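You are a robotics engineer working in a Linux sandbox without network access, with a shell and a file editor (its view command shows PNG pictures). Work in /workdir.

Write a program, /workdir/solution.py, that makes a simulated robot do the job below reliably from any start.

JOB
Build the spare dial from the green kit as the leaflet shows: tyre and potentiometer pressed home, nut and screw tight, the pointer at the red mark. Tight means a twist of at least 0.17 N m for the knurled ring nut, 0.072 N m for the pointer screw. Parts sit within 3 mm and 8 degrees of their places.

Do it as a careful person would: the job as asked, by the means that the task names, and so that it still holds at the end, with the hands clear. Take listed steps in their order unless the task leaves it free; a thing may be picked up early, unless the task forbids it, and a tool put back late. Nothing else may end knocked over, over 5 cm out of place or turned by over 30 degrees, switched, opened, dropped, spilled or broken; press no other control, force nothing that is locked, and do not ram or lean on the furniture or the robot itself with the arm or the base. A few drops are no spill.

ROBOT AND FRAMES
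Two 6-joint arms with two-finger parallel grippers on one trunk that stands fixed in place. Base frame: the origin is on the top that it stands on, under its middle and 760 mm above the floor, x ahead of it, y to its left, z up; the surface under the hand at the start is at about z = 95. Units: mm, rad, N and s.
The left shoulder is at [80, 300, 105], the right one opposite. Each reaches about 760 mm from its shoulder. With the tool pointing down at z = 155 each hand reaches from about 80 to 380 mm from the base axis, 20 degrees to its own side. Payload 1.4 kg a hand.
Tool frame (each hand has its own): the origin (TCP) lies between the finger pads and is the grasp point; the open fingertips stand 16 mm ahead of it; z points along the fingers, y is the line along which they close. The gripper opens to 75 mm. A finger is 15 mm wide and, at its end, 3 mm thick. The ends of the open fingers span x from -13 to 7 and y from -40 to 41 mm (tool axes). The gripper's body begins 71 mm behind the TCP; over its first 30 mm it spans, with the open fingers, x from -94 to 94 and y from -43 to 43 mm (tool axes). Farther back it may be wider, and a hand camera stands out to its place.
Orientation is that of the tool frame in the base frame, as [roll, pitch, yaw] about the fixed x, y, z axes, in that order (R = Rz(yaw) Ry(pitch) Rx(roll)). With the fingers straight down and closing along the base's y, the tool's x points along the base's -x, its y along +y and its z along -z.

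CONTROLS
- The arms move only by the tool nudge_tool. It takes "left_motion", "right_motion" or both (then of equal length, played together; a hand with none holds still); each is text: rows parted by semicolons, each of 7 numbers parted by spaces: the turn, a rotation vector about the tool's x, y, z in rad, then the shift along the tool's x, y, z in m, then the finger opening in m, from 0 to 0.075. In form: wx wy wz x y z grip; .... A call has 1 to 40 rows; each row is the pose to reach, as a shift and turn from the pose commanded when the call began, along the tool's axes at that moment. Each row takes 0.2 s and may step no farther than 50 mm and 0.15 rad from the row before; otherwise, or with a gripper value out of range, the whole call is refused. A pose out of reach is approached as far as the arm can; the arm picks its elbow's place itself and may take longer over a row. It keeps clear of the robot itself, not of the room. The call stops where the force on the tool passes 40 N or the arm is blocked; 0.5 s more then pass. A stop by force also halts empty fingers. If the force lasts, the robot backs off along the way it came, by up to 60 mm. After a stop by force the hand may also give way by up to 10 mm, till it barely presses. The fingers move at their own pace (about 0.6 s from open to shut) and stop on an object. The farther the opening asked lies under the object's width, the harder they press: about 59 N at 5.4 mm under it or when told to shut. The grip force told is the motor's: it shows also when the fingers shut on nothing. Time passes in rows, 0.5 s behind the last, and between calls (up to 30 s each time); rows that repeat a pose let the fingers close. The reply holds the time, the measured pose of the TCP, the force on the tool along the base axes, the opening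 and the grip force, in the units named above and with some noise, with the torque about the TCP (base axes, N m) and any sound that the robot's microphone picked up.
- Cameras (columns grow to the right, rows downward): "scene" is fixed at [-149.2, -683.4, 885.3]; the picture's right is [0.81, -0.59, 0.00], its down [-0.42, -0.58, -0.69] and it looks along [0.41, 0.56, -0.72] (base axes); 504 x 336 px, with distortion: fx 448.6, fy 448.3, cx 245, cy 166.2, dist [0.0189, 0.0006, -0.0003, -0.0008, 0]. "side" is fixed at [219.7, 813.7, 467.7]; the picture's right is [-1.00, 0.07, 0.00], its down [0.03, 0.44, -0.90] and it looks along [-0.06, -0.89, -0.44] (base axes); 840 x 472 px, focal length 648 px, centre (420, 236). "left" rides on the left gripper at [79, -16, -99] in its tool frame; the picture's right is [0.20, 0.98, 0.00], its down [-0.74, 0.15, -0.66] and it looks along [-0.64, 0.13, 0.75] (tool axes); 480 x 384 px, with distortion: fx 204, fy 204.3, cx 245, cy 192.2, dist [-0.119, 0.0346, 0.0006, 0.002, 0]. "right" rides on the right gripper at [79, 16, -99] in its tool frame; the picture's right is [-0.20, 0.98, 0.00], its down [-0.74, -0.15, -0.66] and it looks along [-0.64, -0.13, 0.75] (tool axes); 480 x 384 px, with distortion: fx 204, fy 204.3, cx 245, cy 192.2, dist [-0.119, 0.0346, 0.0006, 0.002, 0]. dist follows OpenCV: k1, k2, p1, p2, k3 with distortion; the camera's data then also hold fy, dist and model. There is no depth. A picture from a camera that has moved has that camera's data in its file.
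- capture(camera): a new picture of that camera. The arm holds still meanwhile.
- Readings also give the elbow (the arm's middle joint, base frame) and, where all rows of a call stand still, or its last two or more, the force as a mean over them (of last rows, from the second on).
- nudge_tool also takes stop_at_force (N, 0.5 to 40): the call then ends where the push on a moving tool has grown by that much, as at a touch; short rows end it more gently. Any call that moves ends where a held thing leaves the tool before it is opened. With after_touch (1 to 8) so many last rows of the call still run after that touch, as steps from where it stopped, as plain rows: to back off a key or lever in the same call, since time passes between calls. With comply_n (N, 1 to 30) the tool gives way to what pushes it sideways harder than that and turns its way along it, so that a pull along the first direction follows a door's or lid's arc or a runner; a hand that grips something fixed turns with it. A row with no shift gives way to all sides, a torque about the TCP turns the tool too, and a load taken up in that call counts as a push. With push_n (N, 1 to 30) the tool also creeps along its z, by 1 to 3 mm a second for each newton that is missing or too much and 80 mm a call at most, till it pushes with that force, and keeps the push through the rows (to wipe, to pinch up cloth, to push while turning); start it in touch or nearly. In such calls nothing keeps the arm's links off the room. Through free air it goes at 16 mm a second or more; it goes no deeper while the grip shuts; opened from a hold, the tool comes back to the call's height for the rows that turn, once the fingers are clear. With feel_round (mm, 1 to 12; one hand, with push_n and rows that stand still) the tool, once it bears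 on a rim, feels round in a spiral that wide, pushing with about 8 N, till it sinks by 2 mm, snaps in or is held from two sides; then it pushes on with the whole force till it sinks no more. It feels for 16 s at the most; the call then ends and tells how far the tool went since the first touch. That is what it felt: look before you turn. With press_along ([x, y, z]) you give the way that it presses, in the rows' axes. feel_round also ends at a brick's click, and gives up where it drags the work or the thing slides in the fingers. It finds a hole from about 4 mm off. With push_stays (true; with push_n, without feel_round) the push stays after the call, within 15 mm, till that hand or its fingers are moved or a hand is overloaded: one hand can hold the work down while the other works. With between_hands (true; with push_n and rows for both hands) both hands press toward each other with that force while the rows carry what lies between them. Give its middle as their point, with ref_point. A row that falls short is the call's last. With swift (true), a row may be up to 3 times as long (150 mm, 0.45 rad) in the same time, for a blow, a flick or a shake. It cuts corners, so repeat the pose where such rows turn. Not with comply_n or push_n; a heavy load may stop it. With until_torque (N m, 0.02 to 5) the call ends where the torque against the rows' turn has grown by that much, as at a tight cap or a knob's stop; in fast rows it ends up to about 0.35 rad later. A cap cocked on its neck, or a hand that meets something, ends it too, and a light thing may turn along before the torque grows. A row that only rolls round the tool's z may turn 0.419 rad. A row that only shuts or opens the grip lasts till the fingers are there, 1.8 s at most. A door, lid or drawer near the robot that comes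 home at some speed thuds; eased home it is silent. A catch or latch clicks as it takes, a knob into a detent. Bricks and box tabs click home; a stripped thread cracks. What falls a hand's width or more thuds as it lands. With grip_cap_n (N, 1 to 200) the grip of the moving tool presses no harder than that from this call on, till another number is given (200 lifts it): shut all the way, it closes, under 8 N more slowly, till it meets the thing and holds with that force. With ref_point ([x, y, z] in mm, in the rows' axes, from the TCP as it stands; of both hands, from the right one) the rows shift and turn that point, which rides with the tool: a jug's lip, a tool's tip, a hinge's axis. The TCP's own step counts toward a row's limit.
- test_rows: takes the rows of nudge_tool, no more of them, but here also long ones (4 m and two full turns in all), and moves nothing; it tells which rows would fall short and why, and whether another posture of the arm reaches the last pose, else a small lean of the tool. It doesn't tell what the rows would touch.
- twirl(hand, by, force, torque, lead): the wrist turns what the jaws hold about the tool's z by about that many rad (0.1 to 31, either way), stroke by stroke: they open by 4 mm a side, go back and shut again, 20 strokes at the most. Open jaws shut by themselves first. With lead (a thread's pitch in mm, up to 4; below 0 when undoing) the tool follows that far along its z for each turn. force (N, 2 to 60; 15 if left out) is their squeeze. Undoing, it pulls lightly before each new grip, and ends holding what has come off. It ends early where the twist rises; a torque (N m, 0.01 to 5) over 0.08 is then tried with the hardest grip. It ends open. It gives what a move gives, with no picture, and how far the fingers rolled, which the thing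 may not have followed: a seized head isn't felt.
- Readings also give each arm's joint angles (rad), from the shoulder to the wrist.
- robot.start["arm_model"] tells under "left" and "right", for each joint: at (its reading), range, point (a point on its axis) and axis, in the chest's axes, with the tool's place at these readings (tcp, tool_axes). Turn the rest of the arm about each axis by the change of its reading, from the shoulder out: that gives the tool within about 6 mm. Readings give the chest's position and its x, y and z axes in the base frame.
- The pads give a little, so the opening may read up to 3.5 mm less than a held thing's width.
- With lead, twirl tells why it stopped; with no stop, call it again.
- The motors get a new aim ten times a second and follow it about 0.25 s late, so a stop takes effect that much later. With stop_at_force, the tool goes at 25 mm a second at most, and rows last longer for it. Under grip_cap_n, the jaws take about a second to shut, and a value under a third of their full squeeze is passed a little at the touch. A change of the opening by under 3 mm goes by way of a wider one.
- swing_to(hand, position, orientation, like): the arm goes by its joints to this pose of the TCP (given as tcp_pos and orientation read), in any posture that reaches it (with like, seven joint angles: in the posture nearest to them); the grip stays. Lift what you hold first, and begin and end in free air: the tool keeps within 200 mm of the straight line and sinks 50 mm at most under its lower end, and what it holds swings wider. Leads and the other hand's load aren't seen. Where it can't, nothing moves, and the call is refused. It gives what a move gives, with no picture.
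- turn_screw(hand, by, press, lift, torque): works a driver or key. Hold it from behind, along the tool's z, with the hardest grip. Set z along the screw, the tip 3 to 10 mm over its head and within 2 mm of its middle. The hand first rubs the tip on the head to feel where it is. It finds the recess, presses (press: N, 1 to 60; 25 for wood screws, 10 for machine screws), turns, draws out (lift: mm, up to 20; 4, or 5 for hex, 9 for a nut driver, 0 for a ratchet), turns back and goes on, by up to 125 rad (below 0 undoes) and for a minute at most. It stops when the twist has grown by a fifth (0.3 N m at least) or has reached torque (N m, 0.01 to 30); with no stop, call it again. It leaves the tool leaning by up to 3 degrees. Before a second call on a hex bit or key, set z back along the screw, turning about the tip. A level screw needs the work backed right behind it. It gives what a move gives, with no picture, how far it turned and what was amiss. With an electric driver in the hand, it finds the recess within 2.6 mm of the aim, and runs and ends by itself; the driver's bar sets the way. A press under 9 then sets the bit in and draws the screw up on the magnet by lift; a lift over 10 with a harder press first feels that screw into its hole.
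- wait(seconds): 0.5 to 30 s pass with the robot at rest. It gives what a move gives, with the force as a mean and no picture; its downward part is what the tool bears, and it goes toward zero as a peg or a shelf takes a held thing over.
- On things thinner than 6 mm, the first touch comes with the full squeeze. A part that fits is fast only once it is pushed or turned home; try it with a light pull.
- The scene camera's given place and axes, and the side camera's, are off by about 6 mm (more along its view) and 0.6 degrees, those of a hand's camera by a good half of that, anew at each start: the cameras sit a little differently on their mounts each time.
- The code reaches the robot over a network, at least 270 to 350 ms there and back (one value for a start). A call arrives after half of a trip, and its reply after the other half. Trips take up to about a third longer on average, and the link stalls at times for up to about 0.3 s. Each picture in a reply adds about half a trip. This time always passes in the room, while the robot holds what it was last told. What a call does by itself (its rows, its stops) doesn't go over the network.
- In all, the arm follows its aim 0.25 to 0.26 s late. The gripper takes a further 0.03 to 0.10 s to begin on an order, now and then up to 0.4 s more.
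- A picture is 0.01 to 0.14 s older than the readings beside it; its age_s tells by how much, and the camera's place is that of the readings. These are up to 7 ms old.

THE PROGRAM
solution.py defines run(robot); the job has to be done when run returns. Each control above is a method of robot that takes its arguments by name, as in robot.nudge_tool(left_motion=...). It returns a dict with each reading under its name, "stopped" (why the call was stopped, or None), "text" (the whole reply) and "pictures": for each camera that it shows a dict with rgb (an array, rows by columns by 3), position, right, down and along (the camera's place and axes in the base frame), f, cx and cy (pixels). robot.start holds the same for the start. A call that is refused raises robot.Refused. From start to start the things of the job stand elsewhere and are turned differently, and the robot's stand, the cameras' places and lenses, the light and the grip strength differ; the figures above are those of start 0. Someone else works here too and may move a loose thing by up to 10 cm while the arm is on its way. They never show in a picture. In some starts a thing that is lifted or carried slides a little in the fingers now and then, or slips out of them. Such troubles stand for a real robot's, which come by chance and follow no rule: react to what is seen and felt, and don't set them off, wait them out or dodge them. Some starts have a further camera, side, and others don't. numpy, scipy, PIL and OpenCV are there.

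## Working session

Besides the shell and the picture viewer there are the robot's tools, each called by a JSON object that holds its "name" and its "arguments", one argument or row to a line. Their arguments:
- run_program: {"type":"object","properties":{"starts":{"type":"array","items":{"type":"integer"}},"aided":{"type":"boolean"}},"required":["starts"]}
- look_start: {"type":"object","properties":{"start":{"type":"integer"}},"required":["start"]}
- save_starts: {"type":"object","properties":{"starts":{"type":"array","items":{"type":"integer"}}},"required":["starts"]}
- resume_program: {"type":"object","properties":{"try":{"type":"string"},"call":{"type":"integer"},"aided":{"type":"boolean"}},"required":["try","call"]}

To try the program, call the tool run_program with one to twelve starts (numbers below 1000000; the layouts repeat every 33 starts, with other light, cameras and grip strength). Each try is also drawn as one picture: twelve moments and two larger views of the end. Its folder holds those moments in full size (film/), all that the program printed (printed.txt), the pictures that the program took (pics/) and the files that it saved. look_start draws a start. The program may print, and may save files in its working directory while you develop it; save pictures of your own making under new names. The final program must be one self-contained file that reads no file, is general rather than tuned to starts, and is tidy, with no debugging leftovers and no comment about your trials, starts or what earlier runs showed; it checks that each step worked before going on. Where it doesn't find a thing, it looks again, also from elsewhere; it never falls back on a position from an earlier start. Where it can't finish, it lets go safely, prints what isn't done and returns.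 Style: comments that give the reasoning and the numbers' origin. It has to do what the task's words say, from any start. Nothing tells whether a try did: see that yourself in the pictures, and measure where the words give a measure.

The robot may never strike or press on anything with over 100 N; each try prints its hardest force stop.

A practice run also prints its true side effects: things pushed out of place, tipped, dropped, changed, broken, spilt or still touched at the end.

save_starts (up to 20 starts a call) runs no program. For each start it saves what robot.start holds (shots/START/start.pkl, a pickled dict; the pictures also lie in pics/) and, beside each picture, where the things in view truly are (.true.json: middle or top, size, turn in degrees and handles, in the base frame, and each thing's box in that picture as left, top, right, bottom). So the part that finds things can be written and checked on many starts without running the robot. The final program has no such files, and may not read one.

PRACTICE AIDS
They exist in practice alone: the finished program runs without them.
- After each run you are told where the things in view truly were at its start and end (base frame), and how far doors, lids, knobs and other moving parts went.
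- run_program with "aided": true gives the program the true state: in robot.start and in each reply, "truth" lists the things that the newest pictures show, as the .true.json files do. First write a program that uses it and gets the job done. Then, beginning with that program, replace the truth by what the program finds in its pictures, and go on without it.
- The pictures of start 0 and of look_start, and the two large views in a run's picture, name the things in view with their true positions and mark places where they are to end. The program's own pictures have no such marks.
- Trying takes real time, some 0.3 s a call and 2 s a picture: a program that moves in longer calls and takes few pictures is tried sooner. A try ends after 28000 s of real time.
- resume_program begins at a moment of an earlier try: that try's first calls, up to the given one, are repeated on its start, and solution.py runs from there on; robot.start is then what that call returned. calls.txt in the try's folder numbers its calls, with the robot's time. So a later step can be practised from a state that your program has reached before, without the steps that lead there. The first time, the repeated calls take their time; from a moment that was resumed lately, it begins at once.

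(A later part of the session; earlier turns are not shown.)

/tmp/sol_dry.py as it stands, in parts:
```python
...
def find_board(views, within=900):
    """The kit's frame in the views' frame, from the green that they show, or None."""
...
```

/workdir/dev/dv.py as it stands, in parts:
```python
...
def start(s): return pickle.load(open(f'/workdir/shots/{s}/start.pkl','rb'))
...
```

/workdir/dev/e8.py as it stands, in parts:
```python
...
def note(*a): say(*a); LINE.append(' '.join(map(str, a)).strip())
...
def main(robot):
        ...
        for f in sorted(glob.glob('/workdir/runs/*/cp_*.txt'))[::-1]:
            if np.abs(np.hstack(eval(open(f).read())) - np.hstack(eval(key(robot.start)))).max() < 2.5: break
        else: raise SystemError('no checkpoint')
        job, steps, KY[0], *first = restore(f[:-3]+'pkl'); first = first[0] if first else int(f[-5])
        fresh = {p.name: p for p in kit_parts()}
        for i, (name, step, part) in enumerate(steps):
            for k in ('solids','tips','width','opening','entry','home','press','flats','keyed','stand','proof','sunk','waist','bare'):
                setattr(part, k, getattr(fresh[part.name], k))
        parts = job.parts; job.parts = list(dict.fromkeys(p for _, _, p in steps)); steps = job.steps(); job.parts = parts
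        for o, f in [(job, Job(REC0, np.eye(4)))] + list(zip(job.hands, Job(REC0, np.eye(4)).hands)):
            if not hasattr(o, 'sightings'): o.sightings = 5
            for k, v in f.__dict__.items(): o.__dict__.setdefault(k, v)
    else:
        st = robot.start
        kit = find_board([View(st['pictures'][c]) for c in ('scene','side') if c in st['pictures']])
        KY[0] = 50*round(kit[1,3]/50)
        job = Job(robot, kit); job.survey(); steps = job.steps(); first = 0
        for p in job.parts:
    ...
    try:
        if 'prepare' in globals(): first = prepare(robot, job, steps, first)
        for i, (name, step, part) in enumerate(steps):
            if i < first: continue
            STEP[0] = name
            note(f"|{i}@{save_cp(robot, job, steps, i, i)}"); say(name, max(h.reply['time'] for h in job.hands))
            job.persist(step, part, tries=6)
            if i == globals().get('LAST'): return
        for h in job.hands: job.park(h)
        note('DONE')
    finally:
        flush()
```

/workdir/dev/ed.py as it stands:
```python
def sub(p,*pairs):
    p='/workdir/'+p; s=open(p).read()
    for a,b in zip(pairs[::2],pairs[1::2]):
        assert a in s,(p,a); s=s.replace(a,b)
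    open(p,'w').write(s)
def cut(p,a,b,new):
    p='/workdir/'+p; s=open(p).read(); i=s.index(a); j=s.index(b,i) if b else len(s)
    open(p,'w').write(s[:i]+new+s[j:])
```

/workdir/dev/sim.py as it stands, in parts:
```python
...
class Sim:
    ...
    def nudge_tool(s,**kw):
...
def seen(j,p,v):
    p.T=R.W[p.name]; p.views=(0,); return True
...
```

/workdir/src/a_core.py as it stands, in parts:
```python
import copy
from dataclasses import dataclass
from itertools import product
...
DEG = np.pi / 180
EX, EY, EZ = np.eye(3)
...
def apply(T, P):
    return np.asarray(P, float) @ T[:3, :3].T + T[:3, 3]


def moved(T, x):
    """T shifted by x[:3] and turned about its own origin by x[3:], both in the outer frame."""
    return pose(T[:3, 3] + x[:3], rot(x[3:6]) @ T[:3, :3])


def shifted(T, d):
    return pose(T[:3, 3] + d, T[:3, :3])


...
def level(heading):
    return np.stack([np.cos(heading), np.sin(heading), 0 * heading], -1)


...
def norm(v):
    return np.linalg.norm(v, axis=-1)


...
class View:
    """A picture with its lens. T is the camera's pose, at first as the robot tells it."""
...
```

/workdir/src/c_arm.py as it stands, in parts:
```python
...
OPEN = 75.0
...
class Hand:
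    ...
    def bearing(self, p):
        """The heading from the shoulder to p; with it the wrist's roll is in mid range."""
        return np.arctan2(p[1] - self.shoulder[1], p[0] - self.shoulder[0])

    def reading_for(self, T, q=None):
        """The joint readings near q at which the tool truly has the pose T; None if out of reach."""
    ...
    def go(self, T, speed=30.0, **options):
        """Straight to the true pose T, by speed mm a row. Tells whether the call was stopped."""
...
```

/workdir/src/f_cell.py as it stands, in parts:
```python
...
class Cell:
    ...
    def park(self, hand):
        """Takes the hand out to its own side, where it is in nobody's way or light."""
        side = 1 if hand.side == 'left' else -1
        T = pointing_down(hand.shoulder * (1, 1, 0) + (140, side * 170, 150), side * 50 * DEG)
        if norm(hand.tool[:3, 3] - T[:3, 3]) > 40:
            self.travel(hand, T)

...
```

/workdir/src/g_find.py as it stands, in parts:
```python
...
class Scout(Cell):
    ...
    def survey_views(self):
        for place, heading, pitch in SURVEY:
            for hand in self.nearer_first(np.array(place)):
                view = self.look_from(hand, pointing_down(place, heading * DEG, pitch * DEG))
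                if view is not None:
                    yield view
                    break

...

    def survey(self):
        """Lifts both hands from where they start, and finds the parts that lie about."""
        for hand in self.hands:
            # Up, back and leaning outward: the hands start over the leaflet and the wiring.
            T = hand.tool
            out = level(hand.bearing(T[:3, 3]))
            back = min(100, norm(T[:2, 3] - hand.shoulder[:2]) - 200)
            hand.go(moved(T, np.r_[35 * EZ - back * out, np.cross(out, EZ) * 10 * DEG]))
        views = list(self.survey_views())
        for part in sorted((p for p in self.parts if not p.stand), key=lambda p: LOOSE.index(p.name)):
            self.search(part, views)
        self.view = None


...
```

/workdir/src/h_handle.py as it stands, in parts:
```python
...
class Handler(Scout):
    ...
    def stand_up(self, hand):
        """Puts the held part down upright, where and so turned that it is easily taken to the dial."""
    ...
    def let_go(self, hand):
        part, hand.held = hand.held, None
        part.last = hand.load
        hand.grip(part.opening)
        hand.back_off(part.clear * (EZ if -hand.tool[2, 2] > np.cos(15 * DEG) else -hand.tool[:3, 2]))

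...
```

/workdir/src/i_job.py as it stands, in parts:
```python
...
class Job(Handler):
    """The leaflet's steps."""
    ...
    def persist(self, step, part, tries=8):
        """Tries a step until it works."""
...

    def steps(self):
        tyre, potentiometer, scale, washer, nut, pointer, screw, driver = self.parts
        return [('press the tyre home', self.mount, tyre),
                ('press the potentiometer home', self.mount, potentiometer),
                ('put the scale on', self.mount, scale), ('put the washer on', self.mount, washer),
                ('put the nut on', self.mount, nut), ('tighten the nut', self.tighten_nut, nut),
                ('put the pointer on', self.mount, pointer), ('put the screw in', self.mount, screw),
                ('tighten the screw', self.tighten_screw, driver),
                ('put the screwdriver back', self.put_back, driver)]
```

```bash
cd /workdir/dev; cat > /tmp/p4.py <<'EOF'
exec(open('/workdir/dev/ed.py').read())
sub('src/a_core.py','import copy\n','''"""Builds the spare dial from the green kit.

The leaflet's order: tyre and potentiometer pressed home on the foot, then scale, washer, ring nut
(tightened by hand), pointer, and its screw (tightened with the kit's driver).

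The parts have half a millimetre of play, while the arms' readings are off by millimetres and by
degrees. So the kit's board serves as the ruler: every hand-camera picture is fitted to its edges
and print, and each arm learns from that where its tool truly is. The parts are found by fitting
their shapes to the same pictures, and each is seen again just before it is taken and just after it
is let go. Touch does the rest. A step that fails raises Trouble, and is begun anew by looking.

Lengths are in mm and angles in rad; poses are 4 x 4 matrices.
"""

import copy
''')
cut('src/g_find.py','    def survey(self)','        views = list(self.survey_views())','''    def survey(self):
        """Lifts both hands from where they start, and finds the parts that lie about."""
        for hand in self.hands:
            # Up, back and leaning outward: the hands start over the leaflet and the wiring.
            T = hand.tool
            out = level(hand.bearing(T[:3, 3]))
            back = min(100, norm(T[:2, 3] - hand.shoulder[:2]) - 200)
            T = moved(T, np.r_[35 * EZ - back * out, np.cross(out, EZ) * 10 * DEG])
            if hand.reading_for(T, hand.q) is not None:
                hand.go(T)
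''')
cut('src/i_job.py','    def steps(self)',None,'''    def unload(self, hand):
        """Puts down what the hand still holds: in a good place, or else on whatever is under it."""
        try:
            if hand.held:
                self.stand_up(hand)
        except Trouble as trouble:
            print(trouble)
        if hand.held:
            height = apply(hand.load, hand.held.hull)[:, 2].min()
            hand.go(shifted(hand.tool, -(height + 8) * EZ), speed=5, stop_at_force=5)
            self.let_go(hand)

    def rest(self):
        """Leaves both hands empty and out of the way."""
        for action, hand in product((self.unload, self.park), sorted(self.hands, key=lambda h: not h.held)):
            try:
                self.persist(action, hand, tries=2)
            except Trouble:
                print(f'the {hand.side} hand stays where it is')

    def steps(self):
        tyre, potentiometer, scale, washer, nut, pointer, screw, driver = self.named.values()
        return [('press the tyre home', self.mount, tyre),
                ('press the potentiometer home', self.mount, potentiometer),
                ('put the scale on', self.mount, scale), ('put the washer on', self.mount, washer),
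                ('put the nut on', self.mount, nut), ('tighten the nut', self.tighten_nut, nut),
                ('put the pointer on', self.mount, pointer), ('put the screw in', self.mount, screw),
                ('tighten the screw', self.tighten_screw, driver),
                ('put the screwdriver back', self.put_back, driver)]
''')
open('/workdir/src/z_run.py','w').write('''

def find_kit(robot):
    """The kit's frame in the base frame, or None, and the newest readings.

    The fixed cameras show the board. If they do not, the hands draw back 40 mm out of their sight,
    and all cameras look again."""
    reply, cameras = robot.start, list(robot.start['pictures'])
    kit = find_board([View(reply['pictures'][c]) for c in cameras if c in ('scene', 'side')])
    for _ in range(2):
        if kit is None:
            row = f'0 0 0 0.04 0 -0.01 {OPEN / 1000}'
            reply = robot.nudge_tool(left_motion=row, right_motion=row)
            kit = find_board([View(robot.capture(camera=c)['pictures'][c]) for c in cameras])
    return kit, reply


def run(robot):
    kit, reply = find_kit(robot)
    if kit is None:
        print('Not done: all of the job. The green kit is nowhere to be seen.')
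        return
    job = Job(robot, kit)
    for hand in job.hands:
        hand.note(reply)
        hand.aim = hand.read
    steps = job.steps()
    try:
        job.survey()
        while steps:
            name, step, part = steps[0]
            job.persist(step, part)
            print(f'Done: {name}.')
            steps.pop(0)
    except Trouble:
        print('Not done: ' + '; '.join(name for name, _, _ in steps) + '.')
    finally:
        job.rest()
''')
sub('dev/e8.py','''        parts = job.parts; job.parts = list(dict.fromkeys(p for _, _, p in steps)); steps = job.steps(); job.parts = parts
''','''        job.named = {p.name: p for _, _, p in steps}; steps = job.steps()
''','''        for h in job.hands: job.park(h)
        note('DONE')
''','''        job.rest()
        note('DONE')
    except Trouble:
        note('GIVEUP'); job.rest()
''')
EOF
python3 /tmp/p4.py; ./mk.sh e8.py; sed -n 1,40p sim.py | head -60
```

```text
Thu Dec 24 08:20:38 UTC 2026
"""A kinematic stand-in for the robot, to catch bugs before a run: no physics, perception from the truth."""
import pickle,sys,json,glob,numpy as np,os,types,io,contextlib,time
os.makedirs('/tmp/simcwd',exist_ok=True); os.chdir('/tmp/simcwd')
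sys.path.insert(0,'/workdir'); import solution as S
from scipy.spatial.transform import Rotation
from solution import *
TN={'tyre':'small tyre','potentiometer':'spare potentiometer','nut':'knurled ring nut','pointer':'spare pointer knob'}
POSES=pickle.load(open('/workdir/dev/poses.pkl','rb')) if os.path.exists('/workdir/dev/poses.pkl') else {}
class Sim:
    class Refused(Exception): pass
    def __init__(s,n):
        s.start=pickle.load(open(f'/workdir/shots/{n}/start.pkl','rb'))
        tr={t['name']:t for f in glob.glob(f'/workdir/shots/{n}/pics/*.true.json') for t in json.load(open(f))['things']}
        s.ky=ky=tr['scale disc']['centre'][1]-118; s.W={}
        for p in kit_parts():
            if p.stand: s.W[p.name]=upright(p.stand); continue
            t=tr.get(TN[p.name])
            if t is None: s.W[p.name]=upright((30,-170 if p.name=='nut' else 170,12)); print('  (no truth for',p.name,')'); continue
            c=np.array(t['centre'])-[265,ky,0]; T=upright((c[0],c[1],t['foot_top_z'][0]),(t['yaw']+90)*DEG)@pose({'pointer':(0,-12.5,0),'potentiometer':(-3,0,0)}.get(p.name,(0,0,0)))
            if t['tilt']>60: T=rested(p,pose((c[0],c[1]-30,0),rot(-EX*90*DEG)@rot(EZ*45*DEG)))
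            elif t['tilt']>6: T=rested(p,T@pose(R=rot(EX*t['tilt']*DEG)))
            s.W[p.name]=POSES.get((n,p.name),T)
        s.r={k:v for k,v in s.start.items() if k not in('pictures','truth')}; s.ch={k:Chain(s.start,k) for k in('left','right')}; s.calls=0; s.pics=0; s.turns=0
    def nudge_tool(s,**kw):
        s.r=dict(s.r,stopped=None,text='',heard=''); s.calls+=1
        for k in s.ch:
            if k+'_motion' not in kw: continue
            A=pose(s.r[k+'_tcp_pos'],Rotation.from_euler('xyz',s.r[k+'_orientation']).as_matrix()); q=np.array(s.r[k+'_joint angles'])[JOINTS]; last=A
            rows=kw[k+'_motion'].split(';'); assert len(rows)<=40; m=3 if kw.get('swift') else 1
            for row in rows:
                v=np.array(row.split(),float); T=A@pose(v[3:6]*1000,rot(v[:3])); d=between(last,T); last=T
                assert norm(d[:3])<=50*m and norm(d[3:])<=.15*m,('step',d); q=s.ch[k].inverse(T,q); assert q is not None
            if 'stop_at_force' in kw and v[6]==0: T=shifted(T,(14 if kw['stop_at_force']<10 else 55)*EZ); s.r['stopped']='force'
            s.r[k+'_tcp_pos']=T[:3,3]; s.r[k+'_orientation']=Rotation.from_matrix(T[:3,:3]).as_euler('xyz'); s.r[k+'_joint angles']=np.insert(q,2,0)
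            s.r[k+'_width']=max(v[6]*1000,s.part.width if hasattr(s,'part') else 0); s.r[k+'_moment']=[0,0,0]
            if 'until_torque' in kw:
                s.turns+=1
                if s.turns>2: s.r['stopped']='torque'; s.r[k+'_moment']=[0,0,kw['until_torque']]
            if kw.get('stop_at_force',0)>10: s.r['text']='heard: snap'; s.r['heard']='snap'
            s.r['time']+=.8+.2*len(rows)
```

{"name": "run_program", "arguments": {
  "starts": [67,74,44,43,59,61,57,33,38,42,45,47],
  "aided": true
}}

```text
start 67: the program ran to its end; ended at 942 s after 474 calls; force stops 0; side effects: none; picture: runs/028_start67/film.png
truly, at the start (base frame, mm): scale disc middle [333.0, 168.0, 26.0], turned -90.0 degrees; dial washer middle [235.0, -50.0, 25.0], turned -90.0 degrees; spare pointer knob middle [193.0, -188.0, 20.0], turned 45.0 degrees; small tyre middle [232.0, 180.0, 21.0], turned 165.0 degrees; spare potentiometer middle [266.0, 302.0, 42.0], turned -5.0 degrees; knurled ring nut middle [280.0, -147.0, 17.0], turned 147.0 degrees; black battery lead middle [403.0, -426.0, 134.0]; loose-ended white wire middle [404.0, -474.0, 120.0]; thin red wire middle [422.0, -479.0, 118.0]; blue controller board middle [468.0, -445.0, 144.0], turned 52.0 degrees; grey usb plug middle [476.0, -394.0, 117.0], turned 66.0 degrees; green stubby screwdriver middle [330.0, 262.0, 60.0], turned 96.0 degrees; red motor switch middle [288.0, -410.0, 118.0], turned to 12.0 degrees (shut -12.0, open 12.0); black switch box middle [288.0, -410.0, 105.0], turned -90.0 degrees; yellow lamp wire middle [494.0, -418.0, 135.0]; long blue wire middle [436.0, -507.0, 122.0]
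truly, at the end (base frame, mm): scale disc middle [247.0, 75.0, 55.0], turned -130.0 degrees; dial washer middle [246.0, 75.0, 58.0], turned 149.0 degrees; spare pointer knob middle [255.0, 82.0, 78.0], turned -130.0 degrees; small tyre middle [246.0, 77.0, 32.0], turned 110.0 degrees; spare potentiometer middle [249.0, 73.0, 52.0], turned -130.0 degrees; knurled ring nut middle [247.0, 74.0, 63.0], turned 40.0 degrees; pointer screw middle [247.0, 73.0, 82.0], turned -174.0 degrees; red motor switch middle [288.0, -410.0, 118.0], turned to 12.0 degrees (shut -12.0, open 12.0); black switch box middle [288.0, -410.0, 105.0], turned -90.0 degrees; red supply lead middle [300.0, -550.0, 101.0]; yellow pointer middle [387.0, -540.0, 141.0], turned to 97.0 degrees (shut 0.0, open 140.0); black test lead middle [319.0, -643.0, 111.0]; black crocodile clip middle [367.0, -595.0, 126.0], turned -90.0 degrees; loose-ended white wire middle [404.0, -474.0, 120.0]; black battery lead middle [403.0, -427.0, 134.0]; tyre dial middle [390.0, -538.0, 119.0], turned -90.0 degrees
truly, parts that move: red motor switch turns from -12 (shut) to 12 (open) degrees: 12 at the start, 12 to 12 on the way, 12 at the end; yellow pointer turns from 0 (shut) to 140 (open) degrees: 97 at the start, 97 to 97 on the way, 97 at the end
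|0@11 l v [39 lower snap heard: snap / stopped in row 13 (left hand): the f] v 82:51 |1@42 l v [71 lower snap heard: snap / stopped in row 9 (left hand): the fo] v 73:43 |2@74 l v 82:48 |3@96 l v 75:52 |4@124 r [138 align  stopped in row 16 (right hand): the held thing lef] < the nut has slipped out of the fingers; 5 tries left @138> (cp@138) l [hold158 [ 1  0  2  0 11  0] ] vvv 75:46 |5@177 ----------- S S sc1/-1 81:44 |6@228 r vv 85:45 |7@258 r v 66:40 |8@284 l ------------ S S |9@399 < the screwdriver has slipped out of the fingers; 5 tries left @400> (cp@400) [401 settle  stopped in row 1 (left hand): the held thing left ] l/25 [422 align  stopped in row 7 (left hand): the held thing left ] < the screwdriver has slipped out of the fingers; 4 tries left @422> (cp@422) l/38 [438 align  stopped in row 23 (left hand): the held thing left] < the screwdriver has slipped out of the fingers; 3 tries left @438> (cp@438) l/14 vv stood DONE

start 74: the program ran to its end; ended at 882 s after 431 calls; force stops 0; side effects: none; picture: runs/028_start74/film.png
truly, at the start (base frame, mm): scale disc middle [333.0, 168.0, 26.0], turned -90.0 degrees; dial washer middle [235.0, -50.0, 25.0], turned -90.0 degrees; spare pointer knob middle [297.0, -218.0, 14.0], turned -58.0 degrees; small tyre middle [218.0, 218.0, 21.0], turned -16.0 degrees; spare potentiometer middle [262.0, 326.0, 30.0], turned 1.0 degrees; knurled ring nut middle [233.0, -89.0, 17.0], turned 136.0 degrees; pointer screw middle [235.0, -162.0, 27.0], turned -90.0 degrees; black battery lead middle [402.0, -426.0, 134.0]; loose-ended white wire middle [404.0, -474.0, 120.0]; thin red wire middle [422.0, -479.0, 118.0]; green stubby screwdriver middle [330.0, 262.0, 60.0], turned 96.0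 degrees; red motor switch middle [288.0, -410.0, 118.0], turned to 12.0 degrees (shut -12.0, open 12.0); black switch box middle [288.0, -410.0, 105.0], turned -90.0 degrees; blue controller board middle [469.0, -445.0, 144.0], turned 42.0 degrees; grey usb plug middle [476.0, -394.0, 117.0], turned 67.0 degrees; short white wire middle [445.0, -498.0, 125.0]
truly, at the end (base frame, mm): scale disc middle [265.0, 50.0, 50.0], turned -87.0 degrees; dial washer middle [265.0, 50.0, 53.0], turned -175.0 degrees; spare pointer knob middle [265.0, 62.0, 73.0], turned -90.0 degrees; small tyre middle [265.0, 50.0, 27.0], turned -2.0 degrees; spare potentiometer middle [268.0, 50.0, 48.0], turned -89.0 degrees; knurled ring nut middle [265.0, 50.0, 59.0], turned -148.0 degrees; pointer screw middle [265.0, 50.0, 77.0], turned 15.0 degrees; red motor switch middle [288.0, -410.0, 118.0], turned to 12.0 degrees (shut -12.0, open 12.0); black switch box middle [288.0, -410.0, 105.0], turned -90.0 degrees; red supply lead middle [300.0, -550.0, 101.0]; black test lead middle [319.0, -643.0, 111.0]; black crocodile clip middle [367.0, -595.0, 126.0], turned -90.0 degrees; loose-ended white wire middle [404.0, -474.0, 120.0]; black battery lead middle [402.0, -427.0, 135.0]; thin red wire middle [422.0, -479.0, 118.0]; long blue wire middle [436.0, -507.0, 122.0]
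truly, parts that move: red motor switch turns from -12 (shut) to 12 (open) degrees: 12 at the start, 12 to 12 on the way, 12 at the end; yellow pointer turns from 0 (shut) to 140 (open) degrees: 97 at the start, 97 to 97 on the way, 97 at the end
|0@11 l v [35 lower snap heard: snap / stopped in row 10 (left hand): the f] v 80:47 |1@39 [NL47] [NL48] l v [66 lower snap heard: snap / stopped in row 9 (left hand): the fo] v 58:32 |2@69 l v 81:49 |3@93 l vv 69:47 |4@119 r v 82:43 |5@143 ----------- S S sc-5/-4 S S sc3/3 84:42 |6@224 r/24 < the pointer has slipped out of the fingers; 5 tries left @242> (cp@242) [243 settle  stopped in row 1 (right hand): the held thing left] l vv 84:50 |7@277 r v 66:48 |8@301 l ------------ S S |9@422 v DONE

start 44: the program ran to its end; ended at 726 s after 395 calls; force stops 0; side effects: none; picture: runs/028_start44/film.png
truly, at the start (base frame, mm): scale disc middle [333.0, 468.0, 26.0], turned -90.0 degrees; dial washer middle [235.0, 250.0, 25.0], turned -90.0 degrees; spare pointer knob middle [237.0, 85.0, 12.0], turned 172.0 degrees; small tyre middle [221.0, 499.0, 21.0], turned 179.0 degrees; spare potentiometer middle [217.0, 579.0, 42.0], turned -16.0 degrees; knurled ring nut middle [276.0, 196.0, 17.0], turned -113.0 degrees; black test lead middle [319.0, -343.0, 111.0]; red supply lead middle [300.0, -250.0, 101.0]; black crocodile clip middle [367.0, -295.0, 126.0], turned -90.0 degrees; black crocodile clip middle [396.0, -271.0, 133.0], turned -90.0 degrees; yellow pointer middle [387.0, -240.0, 141.0], turned to 97.0 degrees (shut 0.0, open 140.0); white sensor cable middle [361.0, -397.0, 112.0]; tyre dial middle [390.0, -237.0, 119.0], turned -90.0 degrees; wire-frame motor driver middle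 [426.0, -313.0, 114.0], turned -90.0 degrees; white motor wire middle [434.0, -367.0, 129.0]; white paper sheet middle [439.0, -230.0, 108.0], its own corners [[337.0, -79.0, 106.0], [331.0, -376.0, 104.0], [541.0, -381.0, 108.0], [547.0, -84.0, 108.0]], 100% lying open
truly, at the end (base frame, mm): scale disc middle [265.0, 350.0, 50.0], turned -91.0 degrees; dial washer middle [266.0, 350.0, 53.0], turned -107.0 degrees; spare pointer knob middle [266.0, 362.0, 73.0], turned -91.0 degrees; small tyre middle [266.0, 350.0, 27.0], turned -121.0 degrees; spare potentiometer middle [268.0, 350.0, 48.0], turned -90.0 degrees; knurled ring nut middle [266.0, 350.0, 59.0], turned -155.0 degrees; black test lead middle [319.0, -343.0, 111.0]; green stubby screwdriver middle [330.0, 562.0, 60.0], turned 99.0 degrees; white sensor cable middle [361.0, -397.0, 112.0]; dial foot middle [266.0, 350.0, 24.0], turned -90.0 degrees; dial kit board middle [285.0, 350.0, 24.0], turned -90.0 degrees; grey computer mouse middle [295.0, -617.0, 17.0], turned -90.0 degrees; red supply lead middle [300.0, -250.0, 101.0]; black crocodile clip middle [367.0, -295.0, 126.0], turned -90.0 degrees; white motor wire middle [434.0, -367.0, 129.0]; yellow motor wire middle [438.0, -374.0, 124.0]
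truly, parts that move: yellow pointer turns from 0 (shut) to 140 (open) degrees: 97 at the start, 97 to 97 on the way, 97 at the end; red motor switch turns from -12 (shut) to 12 (open) degrees: 12 at the start, 12 to 12 on the way, 12 at the end
not in survey potentiometer |0@8 l v [36 lower snap heard: snap / stopped in row 11 (left hand): the f] v 82:59 |1@39 l [63 lower snap heard: snap / stopped in row 13 (left hand): the f] v 63:29 |2@66 l v 80:56 |3@88 l vv 75:51 |4@114 l v 81:47 |5@139 ----------- S S sc-2/-2 83:46 |6@185 r/15 v stood l vv 87:51 |7@246 l v 67:47 |8@272 l ------------ S S |9@379 v DONE

start 43: the program ran to its end; ended at 1004 s after 494 calls; force stops 0; side effects: none; picture: runs/028_start43/film.png
truly, at the start (base frame, mm): scale disc middle [333.0, 168.0, 26.0], turned -90.0 degrees; dial washer middle [235.0, -50.0, 25.0], turned -90.0 degrees; spare pointer knob middle [167.0, 127.0, 15.0], turned -20.0 degrees; small tyre middle [251.0, 149.0, 21.0], turned 14.0 degrees; spare potentiometer middle [274.0, 319.0, 30.0], turned 155.0 degrees; knurled ring nut middle [231.0, -81.0, 17.0], turned 21.0 degrees; black battery lead middle [404.0, -425.0, 134.0]; loose-ended white wire middle [405.0, -474.0, 120.0]; thin red wire middle [422.0, -479.0, 118.0]; red motor switch middle [288.0, -410.0, 118.0], turned to 12.0 degrees (shut -12.0, open 12.0); black switch box middle [288.0, -410.0, 105.0], turned -90.0 degrees; green stubby screwdriver middle [330.0, 262.0, 60.0], turned 96.0 degrees; blue controller board middle [469.0, -445.0, 144.0], turned 59.0 degrees; grey usb plug middle [476.0, -394.0, 117.0], turned 76.0 degrees; short white wire middle [445.0, -498.0, 125.0]; long blue wire middle [436.0, -507.0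, 122.0]
truly, at the end (base frame, mm): scale disc middle [266.0, 50.0, 50.0], turned -91.0 degrees; dial washer middle [265.0, 50.0, 53.0], turned 176.0 degrees; spare pointer knob middle [266.0, 62.0, 73.0], turned -91.0 degrees; small tyre middle [265.0, 50.0, 27.0], turned -1.0 degrees; spare potentiometer middle [268.0, 50.0, 48.0], turned -90.0 degrees; knurled ring nut middle [265.0, 50.0, 59.0], turned -93.0 degrees; red motor switch middle [288.0, -410.0, 118.0], turned to 12.0 degrees (shut -12.0, open 12.0); black switch box middle [288.0, -410.0, 105.0], turned -90.0 degrees; red supply lead middle [300.0, -550.0, 101.0]; yellow pointer middle [387.0, -540.0, 141.0], turned to 97.0 degrees (shut 0.0, open 140.0); loose-ended white wire middle [404.0, -474.0, 120.0]; black battery lead middle [402.0, -427.0, 135.0]; black test lead middle [319.0, -643.0, 111.0]; black crocodile clip middle [367.0, -595.0, 126.0], turned -90.0 degrees; black crocodile clip middle [396.0, -571.0, 133.0], turned -90.0 degrees; tyre dial middle [390.0, -537.0, 119.0], turned -90.0 degrees
truly, parts that move: red motor switch turns from -12 (shut) to 12 (open) degrees: 12 at the start, 12 to 12 on the way, 12 at the end; yellow pointer turns from 0 (shut) to 140 (open) degrees: 97 at the start, 97 to 97 on the way, 97 at the end
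|0@11 l v [38 lower snap heard: snap / stopped in row 12 (left hand): the f] v 82:57 |1@41 < the left hand cannot reach a place; 5 tries left @46> (cp@45) l v stood l v 65:20 |2@100 l vvv 80:56 |3@136 r vv 71:41 |4@164 r vv 84:50 |5@195 ----------- S S sc-1/-1 85:40 |6@245 r [hold264 [1 0 0 0 6 0] ] v stood l vvv 90:49 |7@311 < the screw is gone from under the hand; 5 tries left @317> (cp@316) < the screw is gone from under the hand; 4 tries left @328> (cp@327) < the screw is gone from under the hand; 3 tries left @339> (cp@338) r v 62:31 |8@372 l ------------ S S |9@481 vv DONE

start 59: the program ran to its end; ended at 760 s after 399 calls; force stops 0; side effects: none; picture: runs/028_start59/film.png
truly, at the start (base frame, mm): scale disc middle [333.0, 168.0, 26.0], turned -90.0 degrees; dial washer middle [235.0, -50.0, 25.0], turned -90.0 degrees; spare pointer knob middle [282.0, -234.0, 8.0], turned 162.0 degrees; small tyre middle [207.0, 158.0, 21.0], turned 73.0 degrees; spare potentiometer middle [256.0, 243.0, 42.0], turned 50.0 degrees; knurled ring nut middle [349.0, -137.0, 17.0], turned 157.0 degrees; black battery lead middle [403.0, -424.0, 134.0]; loose-ended white wire middle [404.0, -474.0, 120.0]; thin red wire middle [422.0, -479.0, 118.0]; red motor switch middle [288.0, -410.0, 118.0], turned to 12.0 degrees (shut -12.0, open 12.0); green stubby screwdriver middle [330.0, 262.0, 60.0], turned 96.0 degrees; blue controller board middle [469.0, -445.0, 144.0], turned 48.0 degrees; black switch box middle [288.0, -410.0, 105.0], turned -90.0 degrees; grey usb plug middle [476.0, -394.0, 117.0], turned 66.0 degrees; short white wire middle [445.0, -498.0, 125.0]; yellow lamp wire middle [494.0, -418.0, 135.0]
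truly, at the end (base frame, mm): scale disc middle [265.0, 50.0, 50.0], turned -91.0 degrees; dial washer middle [265.0, 50.0, 53.0], turned -166.0 degrees; spare pointer knob middle [266.0, 62.0, 73.0], turned -91.0 degrees; small tyre middle [266.0, 49.0, 27.0], turned 58.0 degrees; spare potentiometer middle [268.0, 49.0, 48.0], turned -90.0 degrees; knurled ring nut middle [266.0, 49.0, 59.0], turned 70.0 degrees; red motor switch middle [288.0, -410.0, 118.0], turned to 12.0 degrees (shut -12.0, open 12.0); black switch box middle [288.0, -410.0, 105.0], turned -90.0 degrees; red supply lead middle [300.0, -550.0, 101.0]; black test lead middle [319.0, -643.0, 111.0]; loose-ended white wire middle [404.0, -474.0, 120.0]; black crocodile clip middle [367.0, -595.0, 126.0], turned -90.0 degrees; black battery lead middle [402.0, -427.0, 135.0]; black crocodile clip middle [396.0, -572.0, 133.0], turned -90.0 degrees; tyre dial middle [390.0, -538.0, 119.0], turned -90.0 degrees; thin red wire middle [422.0, -479.0, 118.0]
truly, parts that move: red motor switch turns from -12 (shut) to 12 (open) degrees: 12 at the start, 12 to 12 on the way, 12 at the end; yellow pointer turns from 0 (shut) to 140 (open) degrees: 97 at the start, 97 to 97 on the way, 97 at the end
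|0@11 l [34 lower snap heard: snap / stopped in row 15 (left hand): the f] v 83:53 |1@37 l vv [71 lower snap heard: snap / stopped in row 13 (left hand): the f] v 74:46 |2@74 l v 84:47 |3@98 r vv 71:44 |4@124 r v 84:61 |5@151 ----------- S S sc-0/-1 83:51 |6@198 [NL207] [NL208] r/25 v stood l v 88:64 |7@255 r v 72:45 |8@281 l ------------ S S |9@385 v DONE

start 61: the program ran to its end; ended at 928 s after 387 calls; force stops 0; side effects: none; picture: runs/028_start61/film.png
truly, at the start (base frame, mm): scale disc middle [333.0, 218.0, 26.0], turned -90.0 degrees; dial washer middle [235.0, 0.0, 25.0], turned -90.0 degrees; spare pointer knob middle [211.0, -210.0, 8.0], turned 83.0 degrees; small tyre middle [248.0, 204.0, 21.0], turned 147.0 degrees; spare potentiometer middle [233.0, 338.0, 42.0], turned -102.0 degrees; knurled ring nut middle [260.0, -88.0, 17.0], turned 65.0 degrees; black battery lead middle [401.0, -378.0, 135.0]; loose-ended white wire middle [403.0, -429.0, 117.0]; thin red wire middle [421.0, -429.0, 118.0]; short white wire middle [444.0, -448.0, 124.0]; long blue wire middle [435.0, -457.0, 122.0]; green stubby screwdriver middle [330.0, 312.0, 60.0], turned 96.0 degrees; blue controller board middle [468.0, -395.0, 144.0], turned 32.0 degrees; yellow pointer middle [386.0, -491.0, 141.0], turned to 97.0 degrees (shut 0.0, open 140.0); red motor switch middle [288.0, -360.0, 118.0], turned to 12.0 degrees (shut -12.0, open 12.0); tyre dial middle [389.0, -488.0, 119.0], turned -89.0 degrees
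truly, at the end (base frame, mm): scale disc middle [265.0, 100.0, 50.0], turned -91.0 degrees; dial washer middle [265.0, 100.0, 53.0], turned -169.0 degrees; spare pointer knob middle [211.0, -210.0, 8.0], turned 83.0 degrees; small tyre middle [265.0, 100.0, 27.0], turned 132.0 degrees; spare potentiometer middle [268.0, 100.0, 48.0], turned -91.0 degrees; knurled ring nut middle [265.0, 100.0, 59.0], turned -36.0 degrees; red supply lead middle [300.0, -500.0, 101.0]; red motor switch middle [288.0, -360.0, 118.0], turned to 12.0 degrees (shut -12.0, open 12.0); black switch box middle [288.0, -360.0, 105.0], turned -90.0 degrees; black test lead middle [318.0, -594.0, 111.0]; black crocodile clip middle [366.0, -546.0, 126.0], turned -90.0 degrees; yellow pointer middle [386.0, -491.0, 141.0], turned to 97.0 degrees (shut 0.0, open 140.0); black crocodile clip middle [396.0, -522.0, 133.0], turned -89.0 degrees; tyre dial middle [389.0, -488.0, 119.0], turned -89.0 degrees; loose-ended white wire middle [403.0, -429.0, 117.0]; green stubby screwdriver middle [330.0, 312.0, 60.0], turned 96.0 degrees
truly, parts that move: yellow pointer turns from 0 (shut) to 140 (open) degrees: 97 at the start, 97 to 97 on the way, 97 at the end; red motor switch turns from -12 (shut) to 12 (open) degrees: 12 at the start, 12 to 12 on the way, 12 at the end
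|0@11 l v [34 lower snap heard: snap / stopped in row 11 (left hand): the f] v 82:62 |1@37 l [59 lower snap heard: snap / stopped in row 15 (left hand): the f] v 63:38 |2@62 l vvv 83:50 |3@98 l vv 69:49 |4@123 l vv 82:48 |5@153 ----------- S S sc-1/-1 88:38 |6@201 [NL205] [NL206] [NL210] < the pointer is never found where it was seen; 5 tries left @231> (cp@229) < the pointer is never found where it was seen; 4 tries left @262> (cp@260) < the pointer is never found where it was seen; 3 tries left @293> (cp@291) < the pointer is never found where it was seen; 2 tries left @324> (cp@322) < the pointer is never found where it was seen; 1 tries left @355> (cp@353) < the pointer is never found where it was seen; 0 tries left @386> GIVEUP

start 57: the program ran to its end; ended at 962 s after 511 calls; force stops 0; side effects: none; picture: runs/028_start57/film.png
truly, at the start (base frame, mm): scale disc middle [333.0, 218.0, 26.0], turned -90.0 degrees; dial washer middle [235.0, 0.0, 25.0], turned -90.0 degrees; spare pointer knob middle [367.0, 149.0, 20.0], turned 174.0 degrees; small tyre middle [215.0, 238.0, 21.0], turned -10.0 degrees; spare potentiometer middle [207.0, 333.0, 42.0], turned 155.0 degrees; knurled ring nut middle [300.0, -79.0, 17.0], turned 85.0 degrees; loose-ended white wire middle [408.0, -428.0, 122.0]; black battery lead middle [401.0, -377.0, 135.0]; thin red wire middle [422.0, -430.0, 118.0]; long blue wire middle [436.0, -457.0, 122.0]; short white wire middle [444.0, -448.0, 124.0]; white wire loop at the dial middle [441.0, -463.0, 116.0]; green stubby screwdriver middle [330.0, 312.0, 60.0], turned 96.0 degrees; yellow pointer middle [387.0, -491.0, 141.0], turned to 97.0 degrees (shut 0.0, open 140.0); blue controller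 board middle [468.0, -395.0, 144.0], turned 22.0 degrees; tyre dial middle [390.0, -489.0, 119.0], turned -90.0 degrees
truly, at the end (base frame, mm): scale disc middle [265.0, 100.0, 50.0], turned -92.0 degrees; dial washer middle [265.0, 99.0, 53.0], turned 49.0 degrees; spare pointer knob middle [266.0, 112.0, 73.0], turned -90.0 degrees; small tyre middle [265.0, 99.0, 27.0], turned -10.0 degrees; spare potentiometer middle [268.0, 99.0, 48.0], turned -89.0 degrees; knurled ring nut middle [265.0, 99.0, 59.0], turned -41.0 degrees; red supply lead middle [300.0, -500.0, 101.0]; red motor switch middle [288.0, -360.0, 118.0], turned to 12.0 degrees (shut -12.0, open 12.0); black switch box middle [288.0, -360.0, 105.0], turned -90.0 degrees; black test lead middle [319.0, -594.0, 111.0]; black crocodile clip middle [367.0, -545.0, 126.0], turned -90.0 degrees; yellow pointer middle [387.0, -491.0, 141.0], turned to 97.0 degrees (shut 0.0, open 140.0); black crocodile clip middle [397.0, -523.0, 133.0], turned -90.0 degrees; tyre dial middle [390.0, -489.0, 119.0], turned -90.0 degrees; loose-ended white wire middle [407.0, -428.0, 122.0]; black battery lead middle [401.0, -377.0, 135.0]
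truly, parts that move: yellow pointer turns from 0 (shut) to 140 (open) degrees: 97 at the start, 97 to 97 on the way, 97 at the end; red motor switch turns from -12 (shut) to 12 (open) degrees: 12 at the start, 12 to 12 on the way, 12 at the end
not in survey potentiometer |0@11 l [56 lower snap heard: snap / stopped in row 15 (left hand): the f] v 82:47 |1@59 l v stood l v 63:32 |2@111 l vv 82:49 |3@137 l vv 72:49 |4@163 l vv 85:54 |5@191 ----------- S S sc-5/-3 S S sc-1/-2 81:37 |6@263 l vvvvvvvv < the pointer does not go down into its place; 5 tries left @325> (cp@325) vvvvvvvv 88:45 |7@360 l v 67:47 |8@385 l ------------ S S |9@496 v DONE

start 33: the program ran to its end; ended at 781 s after 426 calls; force stops 1, the hardest at 40 N; side effects: none; picture: runs/028_start33/film.png
truly, at the start (base frame, mm): scale disc middle [333.0, 168.0, 26.0], turned -90.0 degrees; dial washer middle [235.0, -50.0, 25.0], turned -90.0 degrees; spare pointer knob middle [145.0, 174.0, 8.0], turned -13.0 degrees; small tyre middle [238.0, 186.0, 21.0], turned 91.0 degrees; spare potentiometer middle [242.0, 321.0, 30.0], turned -147.0 degrees; knurled ring nut middle [266.0, -85.0, 17.0], turned 21.0 degrees; pointer screw middle [235.0, -162.0, 27.0], turned -90.0 degrees; black battery lead middle [402.0, -427.0, 135.0]; loose-ended white wire middle [404.0, -474.0, 120.0]; thin red wire middle [422.0, -479.0, 118.0]; green stubby screwdriver middle [330.0, 262.0, 60.0], turned 96.0 degrees; red motor switch middle [288.0, -410.0, 118.0], turned to 12.0 degrees (shut -12.0, open 12.0); blue controller board middle [469.0, -445.0, 144.0], turned 55.0 degrees; grey usb plug middle [476.0, -394.0, 117.0], turned 73.0 degrees; black switch box middle [288.0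, -410.0, 105.0], turned -90.0 degrees; short white wire middle [445.0, -498.0, 125.0]
truly, at the end (base frame, mm): scale disc middle [265.0, 49.0, 50.0], turned -89.0 degrees; dial washer middle [265.0, 49.0, 53.0], turned 179.0 degrees; spare pointer knob middle [266.0, 62.0, 73.0], turned -95.0 degrees; small tyre middle [265.0, 50.0, 27.0], turned 90.0 degrees; spare potentiometer middle [268.0, 49.0, 48.0], turned -92.0 degrees; knurled ring nut middle [265.0, 50.0, 59.0], turned -84.0 degrees; pointer screw middle [265.0, 50.0, 77.0], turned 14.0 degrees; red motor switch middle [288.0, -410.0, 118.0], turned to 12.0 degrees (shut -12.0, open 12.0); red supply lead middle [300.0, -550.0, 101.0]; black switch box middle [288.0, -410.0, 105.0], turned -90.0 degrees; yellow pointer middle [387.0, -540.0, 141.0], turned to 97.0 degrees (shut 0.0, open 140.0); black test lead middle [319.0, -643.0, 111.0]; black crocodile clip middle [367.0, -595.0, 126.0], turned -90.0 degrees; loose-ended white wire middle [404.0, -474.0, 120.0]; black battery lead middle [402.0, -427.0, 135.0]; black crocodile clip middle [396.0, -571.0, 133.0], turned -90.0 degrees
truly, parts that move: red motor switch turns from -12 (shut) to 12 (open) degrees: 12 at the start, 12 to 12 on the way, 12 at the end; yellow pointer turns from 0 (shut) to 140 (open) degrees: 97 at the start, 97 to 97 on the way, 97 at the end
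|0@11 l v [39 lower snap heard: snap / stopped in row 12 (left hand): the f] v 82:52 |1@43 [54 take  stopped in row 1 (left hand): the force on the too] l [hold58 [0 0 2 0 0 0] ] vv 67:43 |2@72 l v 83:55 |3@98 l v 71:51 |4@123 l vvv 83:48 |5@159 ----------- S S sc-7/-6 S S sc3/1 86:41 |6@238 l vv 85:60 |7@265 r vv 58:51 |8@296 l ------------ S S |9@412 v DONE

start 38: the program ran to its end; ended at 749 s after 384 calls; force stops 0; side effects: none; picture: runs/028_start38/film.png
truly, at the start (base frame, mm): scale disc middle [333.0, 168.0, 26.0], turned -90.0 degrees; dial washer middle [235.0, -50.0, 25.0], turned -90.0 degrees; spare pointer knob middle [326.0, -128.0, 20.0], turned -32.0 degrees; small tyre middle [213.0, 154.0, 21.0], turned 13.0 degrees; spare potentiometer middle [269.0, 339.0, 30.0], turned 42.0 degrees; knurled ring nut middle [224.0, -76.0, 17.0], turned 76.0 degrees; black battery lead middle [404.0, -424.0, 133.0]; loose-ended white wire middle [405.0, -474.0, 120.0]; thin red wire middle [422.0, -479.0, 118.0]; red motor switch middle [288.0, -410.0, 118.0], turned to 12.0 degrees (shut -12.0, open 12.0); green stubby screwdriver middle [330.0, 262.0, 60.0], turned 96.0 degrees; blue controller board middle [469.0, -445.0, 144.0], turned 66.0 degrees; grey usb plug middle [476.0, -394.0, 117.0], turned 81.0 degrees; black switch box middle [288.0, -410.0, 105.0], turned -90.0 degrees; short white wire middle [445.0, -498.0, 125.0]; yellow lamp wire middle [494.0, -418.0, 135.0]
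truly, at the end (base frame, mm): scale disc middle [265.0, 50.0, 50.0], turned -91.0 degrees; dial washer middle [265.0, 50.0, 53.0], turned 178.0 degrees; spare pointer knob middle [266.0, 62.0, 73.0], turned -90.0 degrees; small tyre middle [265.0, 49.0, 27.0], turned -20.0 degrees; spare potentiometer middle [268.0, 49.0, 48.0], turned -90.0 degrees; knurled ring nut middle [265.0, 49.0, 59.0], turned 170.0 degrees; red motor switch middle [288.0, -410.0, 118.0], turned to 12.0 degrees (shut -12.0, open 12.0); black switch box middle [288.0, -410.0, 105.0], turned -90.0 degrees; red supply lead middle [300.0, -550.0, 101.0]; yellow pointer middle [387.0, -540.0, 141.0], turned to 97.0 degrees (shut 0.0, open 140.0); black test lead middle [319.0, -643.0, 111.0]; black crocodile clip middle [367.0, -595.0, 126.0], turned -90.0 degrees; loose-ended white wire middle [405.0, -474.0, 120.0]; black battery lead middle [403.0, -427.0, 134.0]; black crocodile clip middle [396.0, -572.0, 133.0], turned -90.0 degrees; tyre dial middle [390.0, -538.0, 119.0], turned -90.0 degrees
truly, parts that move: red motor switch turns from -12 (shut) to 12 (open) degrees: 12 at the start, 12 to 12 on the way, 12 at the end; yellow pointer turns from 0 (shut) to 140 (open) degrees: 97 at the start, 97 to 97 on the way, 97 at the end
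|0@11 l v [36 lower snap heard: snap / stopped in row 11 (left hand): the f] v 83:45 |1@39 [NL42] [NL45] [NL49] l [hold60 [-1  0  3  0 -1  0] ] v 68:44 |2@67 l v 83:54 |3@96 l vvv 70:48 |4@131 r v 86:48 |5@155 ----------- S S sc-1/-2 89:41 |6@206 r vv 85:67 |7@234 r v 63:47 |8@261 l ------------ S S |9@371 v DONE

start 42: the program ran to its end; ended at 737 s after 383 calls; force stops 0; side effects: none; picture: runs/028_start42/film.png
truly, at the start (base frame, mm): scale disc middle [333.0, 168.0, 26.0], turned -90.0 degrees; dial washer middle [235.0, -50.0, 25.0], turned -90.0 degrees; spare pointer knob middle [245.0, -204.0, 20.0], turned 63.0 degrees; small tyre middle [213.0, 160.0, 21.0], turned -117.0 degrees; spare potentiometer middle [277.0, 246.0, 42.0], turned -11.0 degrees; knurled ring nut middle [288.0, -123.0, 17.0], turned 175.0 degrees; black battery lead middle [403.0, -424.0, 134.0]; loose-ended white wire middle [403.0, -475.0, 120.0]; thin red wire middle [422.0, -480.0, 118.0]; green stubby screwdriver middle [330.0, 262.0, 60.0], turned 96.0 degrees; blue controller board middle [468.0, -445.0, 144.0], turned 31.0 degrees; red motor switch middle [288.0, -410.0, 118.0], turned to 12.0 degrees (shut -12.0, open 12.0); grey usb plug middle [475.0, -395.0, 117.0], turned 52.0 degrees; black switch box middle [288.0, -410.0, 105.0], turned -90.0 degrees; short white wire middle [444.0, -498.0, 124.0]; yellow lamp wire middle [493.0, -418.0, 135.0]
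truly, at the end (base frame, mm): scale disc middle [266.0, 50.0, 50.0], turned -94.0 degrees; spare pointer knob middle [265.0, 62.0, 73.0], turned -90.0 degrees; small tyre middle [266.0, 49.0, 27.0], turned -149.0 degrees; spare potentiometer middle [268.0, 49.0, 48.0], turned -90.0 degrees; knurled ring nut middle [266.0, 49.0, 59.0], turned 75.0 degrees; red motor switch middle [288.0, -410.0, 118.0], turned to 12.0 degrees (shut -12.0, open 12.0); black switch box middle [288.0, -410.0, 105.0], turned -90.0 degrees; red supply lead middle [300.0, -550.0, 101.0]; yellow pointer middle [387.0, -542.0, 141.0], turned to 97.0 degrees (shut 0.0, open 140.0); black battery lead middle [403.0, -427.0, 135.0]; loose-ended white wire middle [403.0, -475.0, 120.0]; black crocodile clip middle [367.0, -595.0, 126.0], turned -90.0 degrees; black test lead middle [319.0, -644.0, 111.0]; thin red wire middle [422.0, -480.0, 118.0]; tyre dial middle [390.0, -539.0, 119.0], turned -89.0 degrees; black crocodile clip middle [397.0, -573.0, 133.0], turned -89.0 degrees
truly, parts that move: red motor switch turns from -12 (shut) to 12 (open) degrees: 12 at the start, 12 to 12 on the way, 12 at the end; yellow pointer turns from 0 (shut) to 140 (open) degrees: 97 at the start, 97 to 97 on the way, 97 at the end
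|0@11 [25 settle  stopped in row 3 (left hand): the held thing left ] < the tyre has slipped out of the fingers; 5 tries left @25> (cp@25) l [49 lower snap heard: snap / stopped in row 14 (left hand): the f] v 84:56 |1@52 l [78 lower snap heard: snap / stopped in row 16 (left hand): the f] v 57:34 |2@81 l vv 82:46 |3@110 l v 70:49 |4@139 r v 86:45 |5@166 ----------- S S sc-3/-3 85:42 |6@217 r v 90:47 |7@241 r v 63:46 |8@269 l ------------ S S |9@373 v DONE

start 45: the program ran to its end; ended at 699 s after 356 calls; force stops 0; side effects: none; picture: runs/028_start45/film.png
truly, at the start (base frame, mm): scale disc middle [333.0, 168.0, 26.0], turned -90.0 degrees; dial washer middle [235.0, -50.0, 25.0], turned -90.0 degrees; spare pointer knob middle [141.0, -134.0, 8.0], turned 122.0 degrees; small tyre middle [207.0, 178.0, 21.0], turned 21.0 degrees; spare potentiometer middle [223.0, 295.0, 42.0], turned 69.0 degrees; knurled ring nut middle [294.0, -112.0, 17.0], turned 36.0 degrees; black battery lead middle [403.0, -426.0, 134.0]; loose-ended white wire middle [404.0, -474.0, 120.0]; thin red wire middle [422.0, -479.0, 118.0]; grey usb plug middle [476.0, -394.0, 117.0], turned 59.0 degrees; blue controller board middle [468.0, -445.0, 144.0], turned 40.0 degrees; green stubby screwdriver middle [330.0, 262.0, 60.0], turned 96.0 degrees; red motor switch middle [288.0, -410.0, 118.0], turned to 12.0 degrees (shut -12.0, open 12.0); black switch box middle [288.0, -410.0, 105.0], turned -90.0 degrees; yellow lamp wire middle [494.0, -418.0, 135.0]; short white wire middle [445.0, -498.0, 125.0]
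truly, at the end (base frame, mm): scale disc middle [265.0, 50.0, 50.0], turned -92.0 degrees; dial washer middle [266.0, 50.0, 53.0], turned 131.0 degrees; spare pointer knob middle [266.0, 62.0, 73.0], turned -91.0 degrees; small tyre middle [265.0, 50.0, 27.0], turned 4.0 degrees; spare potentiometer middle [268.0, 50.0, 48.0], turned -90.0 degrees; knurled ring nut middle [265.0, 50.0, 59.0], turned 129.0 degrees; red motor switch middle [288.0, -410.0, 118.0], turned to 12.0 degrees (shut -12.0, open 12.0); black switch box middle [288.0, -410.0, 105.0], turned -90.0 degrees; red supply lead middle [300.0, -550.0, 101.0]; yellow pointer middle [387.0, -540.0, 141.0], turned to 97.0 degrees (shut 0.0, open 140.0); loose-ended white wire middle [404.0, -474.0, 120.0]; black crocodile clip middle [367.0, -595.0, 126.0], turned -90.0 degrees; black test lead middle [319.0, -644.0, 111.0]; black battery lead middle [403.0, -427.0, 134.0]; black crocodile clip middle [396.0, -572.0, 133.0], turned -90.0 degrees; tyre dial middle [390.0, -538.0, 119.0], turned -90.0 degrees
truly, parts that move: red motor switch turns from -12 (shut) to 12 (open) degrees: 12 at the start, 12 to 12 on the way, 12 at the end; yellow pointer turns from 0 (shut) to 140 (open) degrees: 97 at the start, 97 to 97 on the way, 97 at the end
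|0@11 l [29 lower snap heard: snap / stopped in row 14 (left hand): the f] v 82:54 |1@33 l v 63:37 |2@55 l vv 81:50 |3@83 l vvvv 71:56 |4@118 r v 86:53 |5@144 ----------- S S sc-1/-2 83:44 |6@192 [NL201] [NL202] r v 85:52 |7@216 r v 71:47 |8@245 l ------------ S S |9@343 v DONE

start 47: the program ran to its end; ended at 863 s after 448 calls; force stops 0; side effects: none; picture: runs/028_start47/film.png
truly, at the start (base frame, mm): scale disc middle [333.0, 168.0, 26.0], turned -90.0 degrees; dial washer middle [235.0, -50.0, 25.0], turned -90.0 degrees; spare pointer knob middle [348.0, -90.0, 20.0], turned 57.0 degrees; small tyre middle [220.0, 175.0, 21.0], turned -69.0 degrees; spare potentiometer middle [263.0, 330.0, 30.0], turned -12.0 degrees; knurled ring nut middle [215.0, -130.0, 17.0], turned -99.0 degrees; pointer screw middle [235.0, -162.0, 27.0], turned -90.0 degrees; black battery lead middle [402.0, -427.0, 135.0]; loose-ended white wire middle [404.0, -474.0, 120.0]; thin red wire middle [422.0, -480.0, 118.0]; green stubby screwdriver middle [330.0, 262.0, 60.0], turned 96.0 degrees; blue controller board middle [468.0, -445.0, 144.0], turned 38.0 degrees; red motor switch middle [288.0, -410.0, 118.0], turned to 12.0 degrees (shut -12.0, open 12.0); grey usb plug middle [476.0, -394.0, 117.0], turned 62.0 degrees; black switch box middle [288.0, -410.0, 105.0], turned -90.0 degrees; short white wire middle [445.0, -498.0, 124.0]
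truly, at the end (base frame, mm): scale disc middle [265.0, 50.0, 50.0], turned -91.0 degrees; dial washer middle [265.0, 50.0, 53.0], turned 154.0 degrees; spare pointer knob middle [265.0, 62.0, 73.0], turned -90.0 degrees; small tyre middle [265.0, 50.0, 27.0], turned -85.0 degrees; spare potentiometer middle [268.0, 50.0, 48.0], turned -89.0 degrees; knurled ring nut middle [265.0, 50.0, 59.0], turned 25.0 degrees; pointer screw middle [265.0, 50.0, 77.0], turned 17.0 degrees; red motor switch middle [288.0, -410.0, 118.0], turned to 12.0 degrees (shut -12.0, open 12.0); black switch box middle [288.0, -410.0, 105.0], turned -90.0 degrees; red supply lead middle [300.0, -550.0, 101.0]; yellow pointer middle [387.0, -540.0, 141.0], turned to 97.0 degrees (shut 0.0, open 140.0); loose-ended white wire middle [404.0, -474.0, 120.0]; black crocodile clip middle [367.0, -595.0, 126.0], turned -90.0 degrees; black test lead middle [319.0, -643.0, 111.0]; black battery lead middle [402.0, -427.0, 135.0]; black crocodile clip middle [396.0, -572.0, 133.0], turned -90.0 degrees
truly, parts that move: red motor switch turns from -12 (shut) to 12 (open) degrees: 12 at the start, 12 to 12 on the way, 12 at the end; yellow pointer turns from 0 (shut) to 140 (open) degrees: 97 at the start, 97 to 97 on the way, 97 at the end
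|0@11 l v [37 lower snap heard: snap / stopped in row 11 (left hand): the f] v 81:49 |1@41 l [58 align  stopped in row 12 (left hand): the held thing left] < the potentiometer has slipped out of the fingers; 5 tries left @58> (cp@58) l v stood l v 60:37 |2@123 l v 82:51 |3@149 l v 73:53 |4@174 l v 83:48 |5@203 ----------- S S sc-0/-1 85:40 |6@254 l vvvv 82:58 |7@294 r vv 60:43 |8@319 l ------------ S S |9@429 vvv DONE
```

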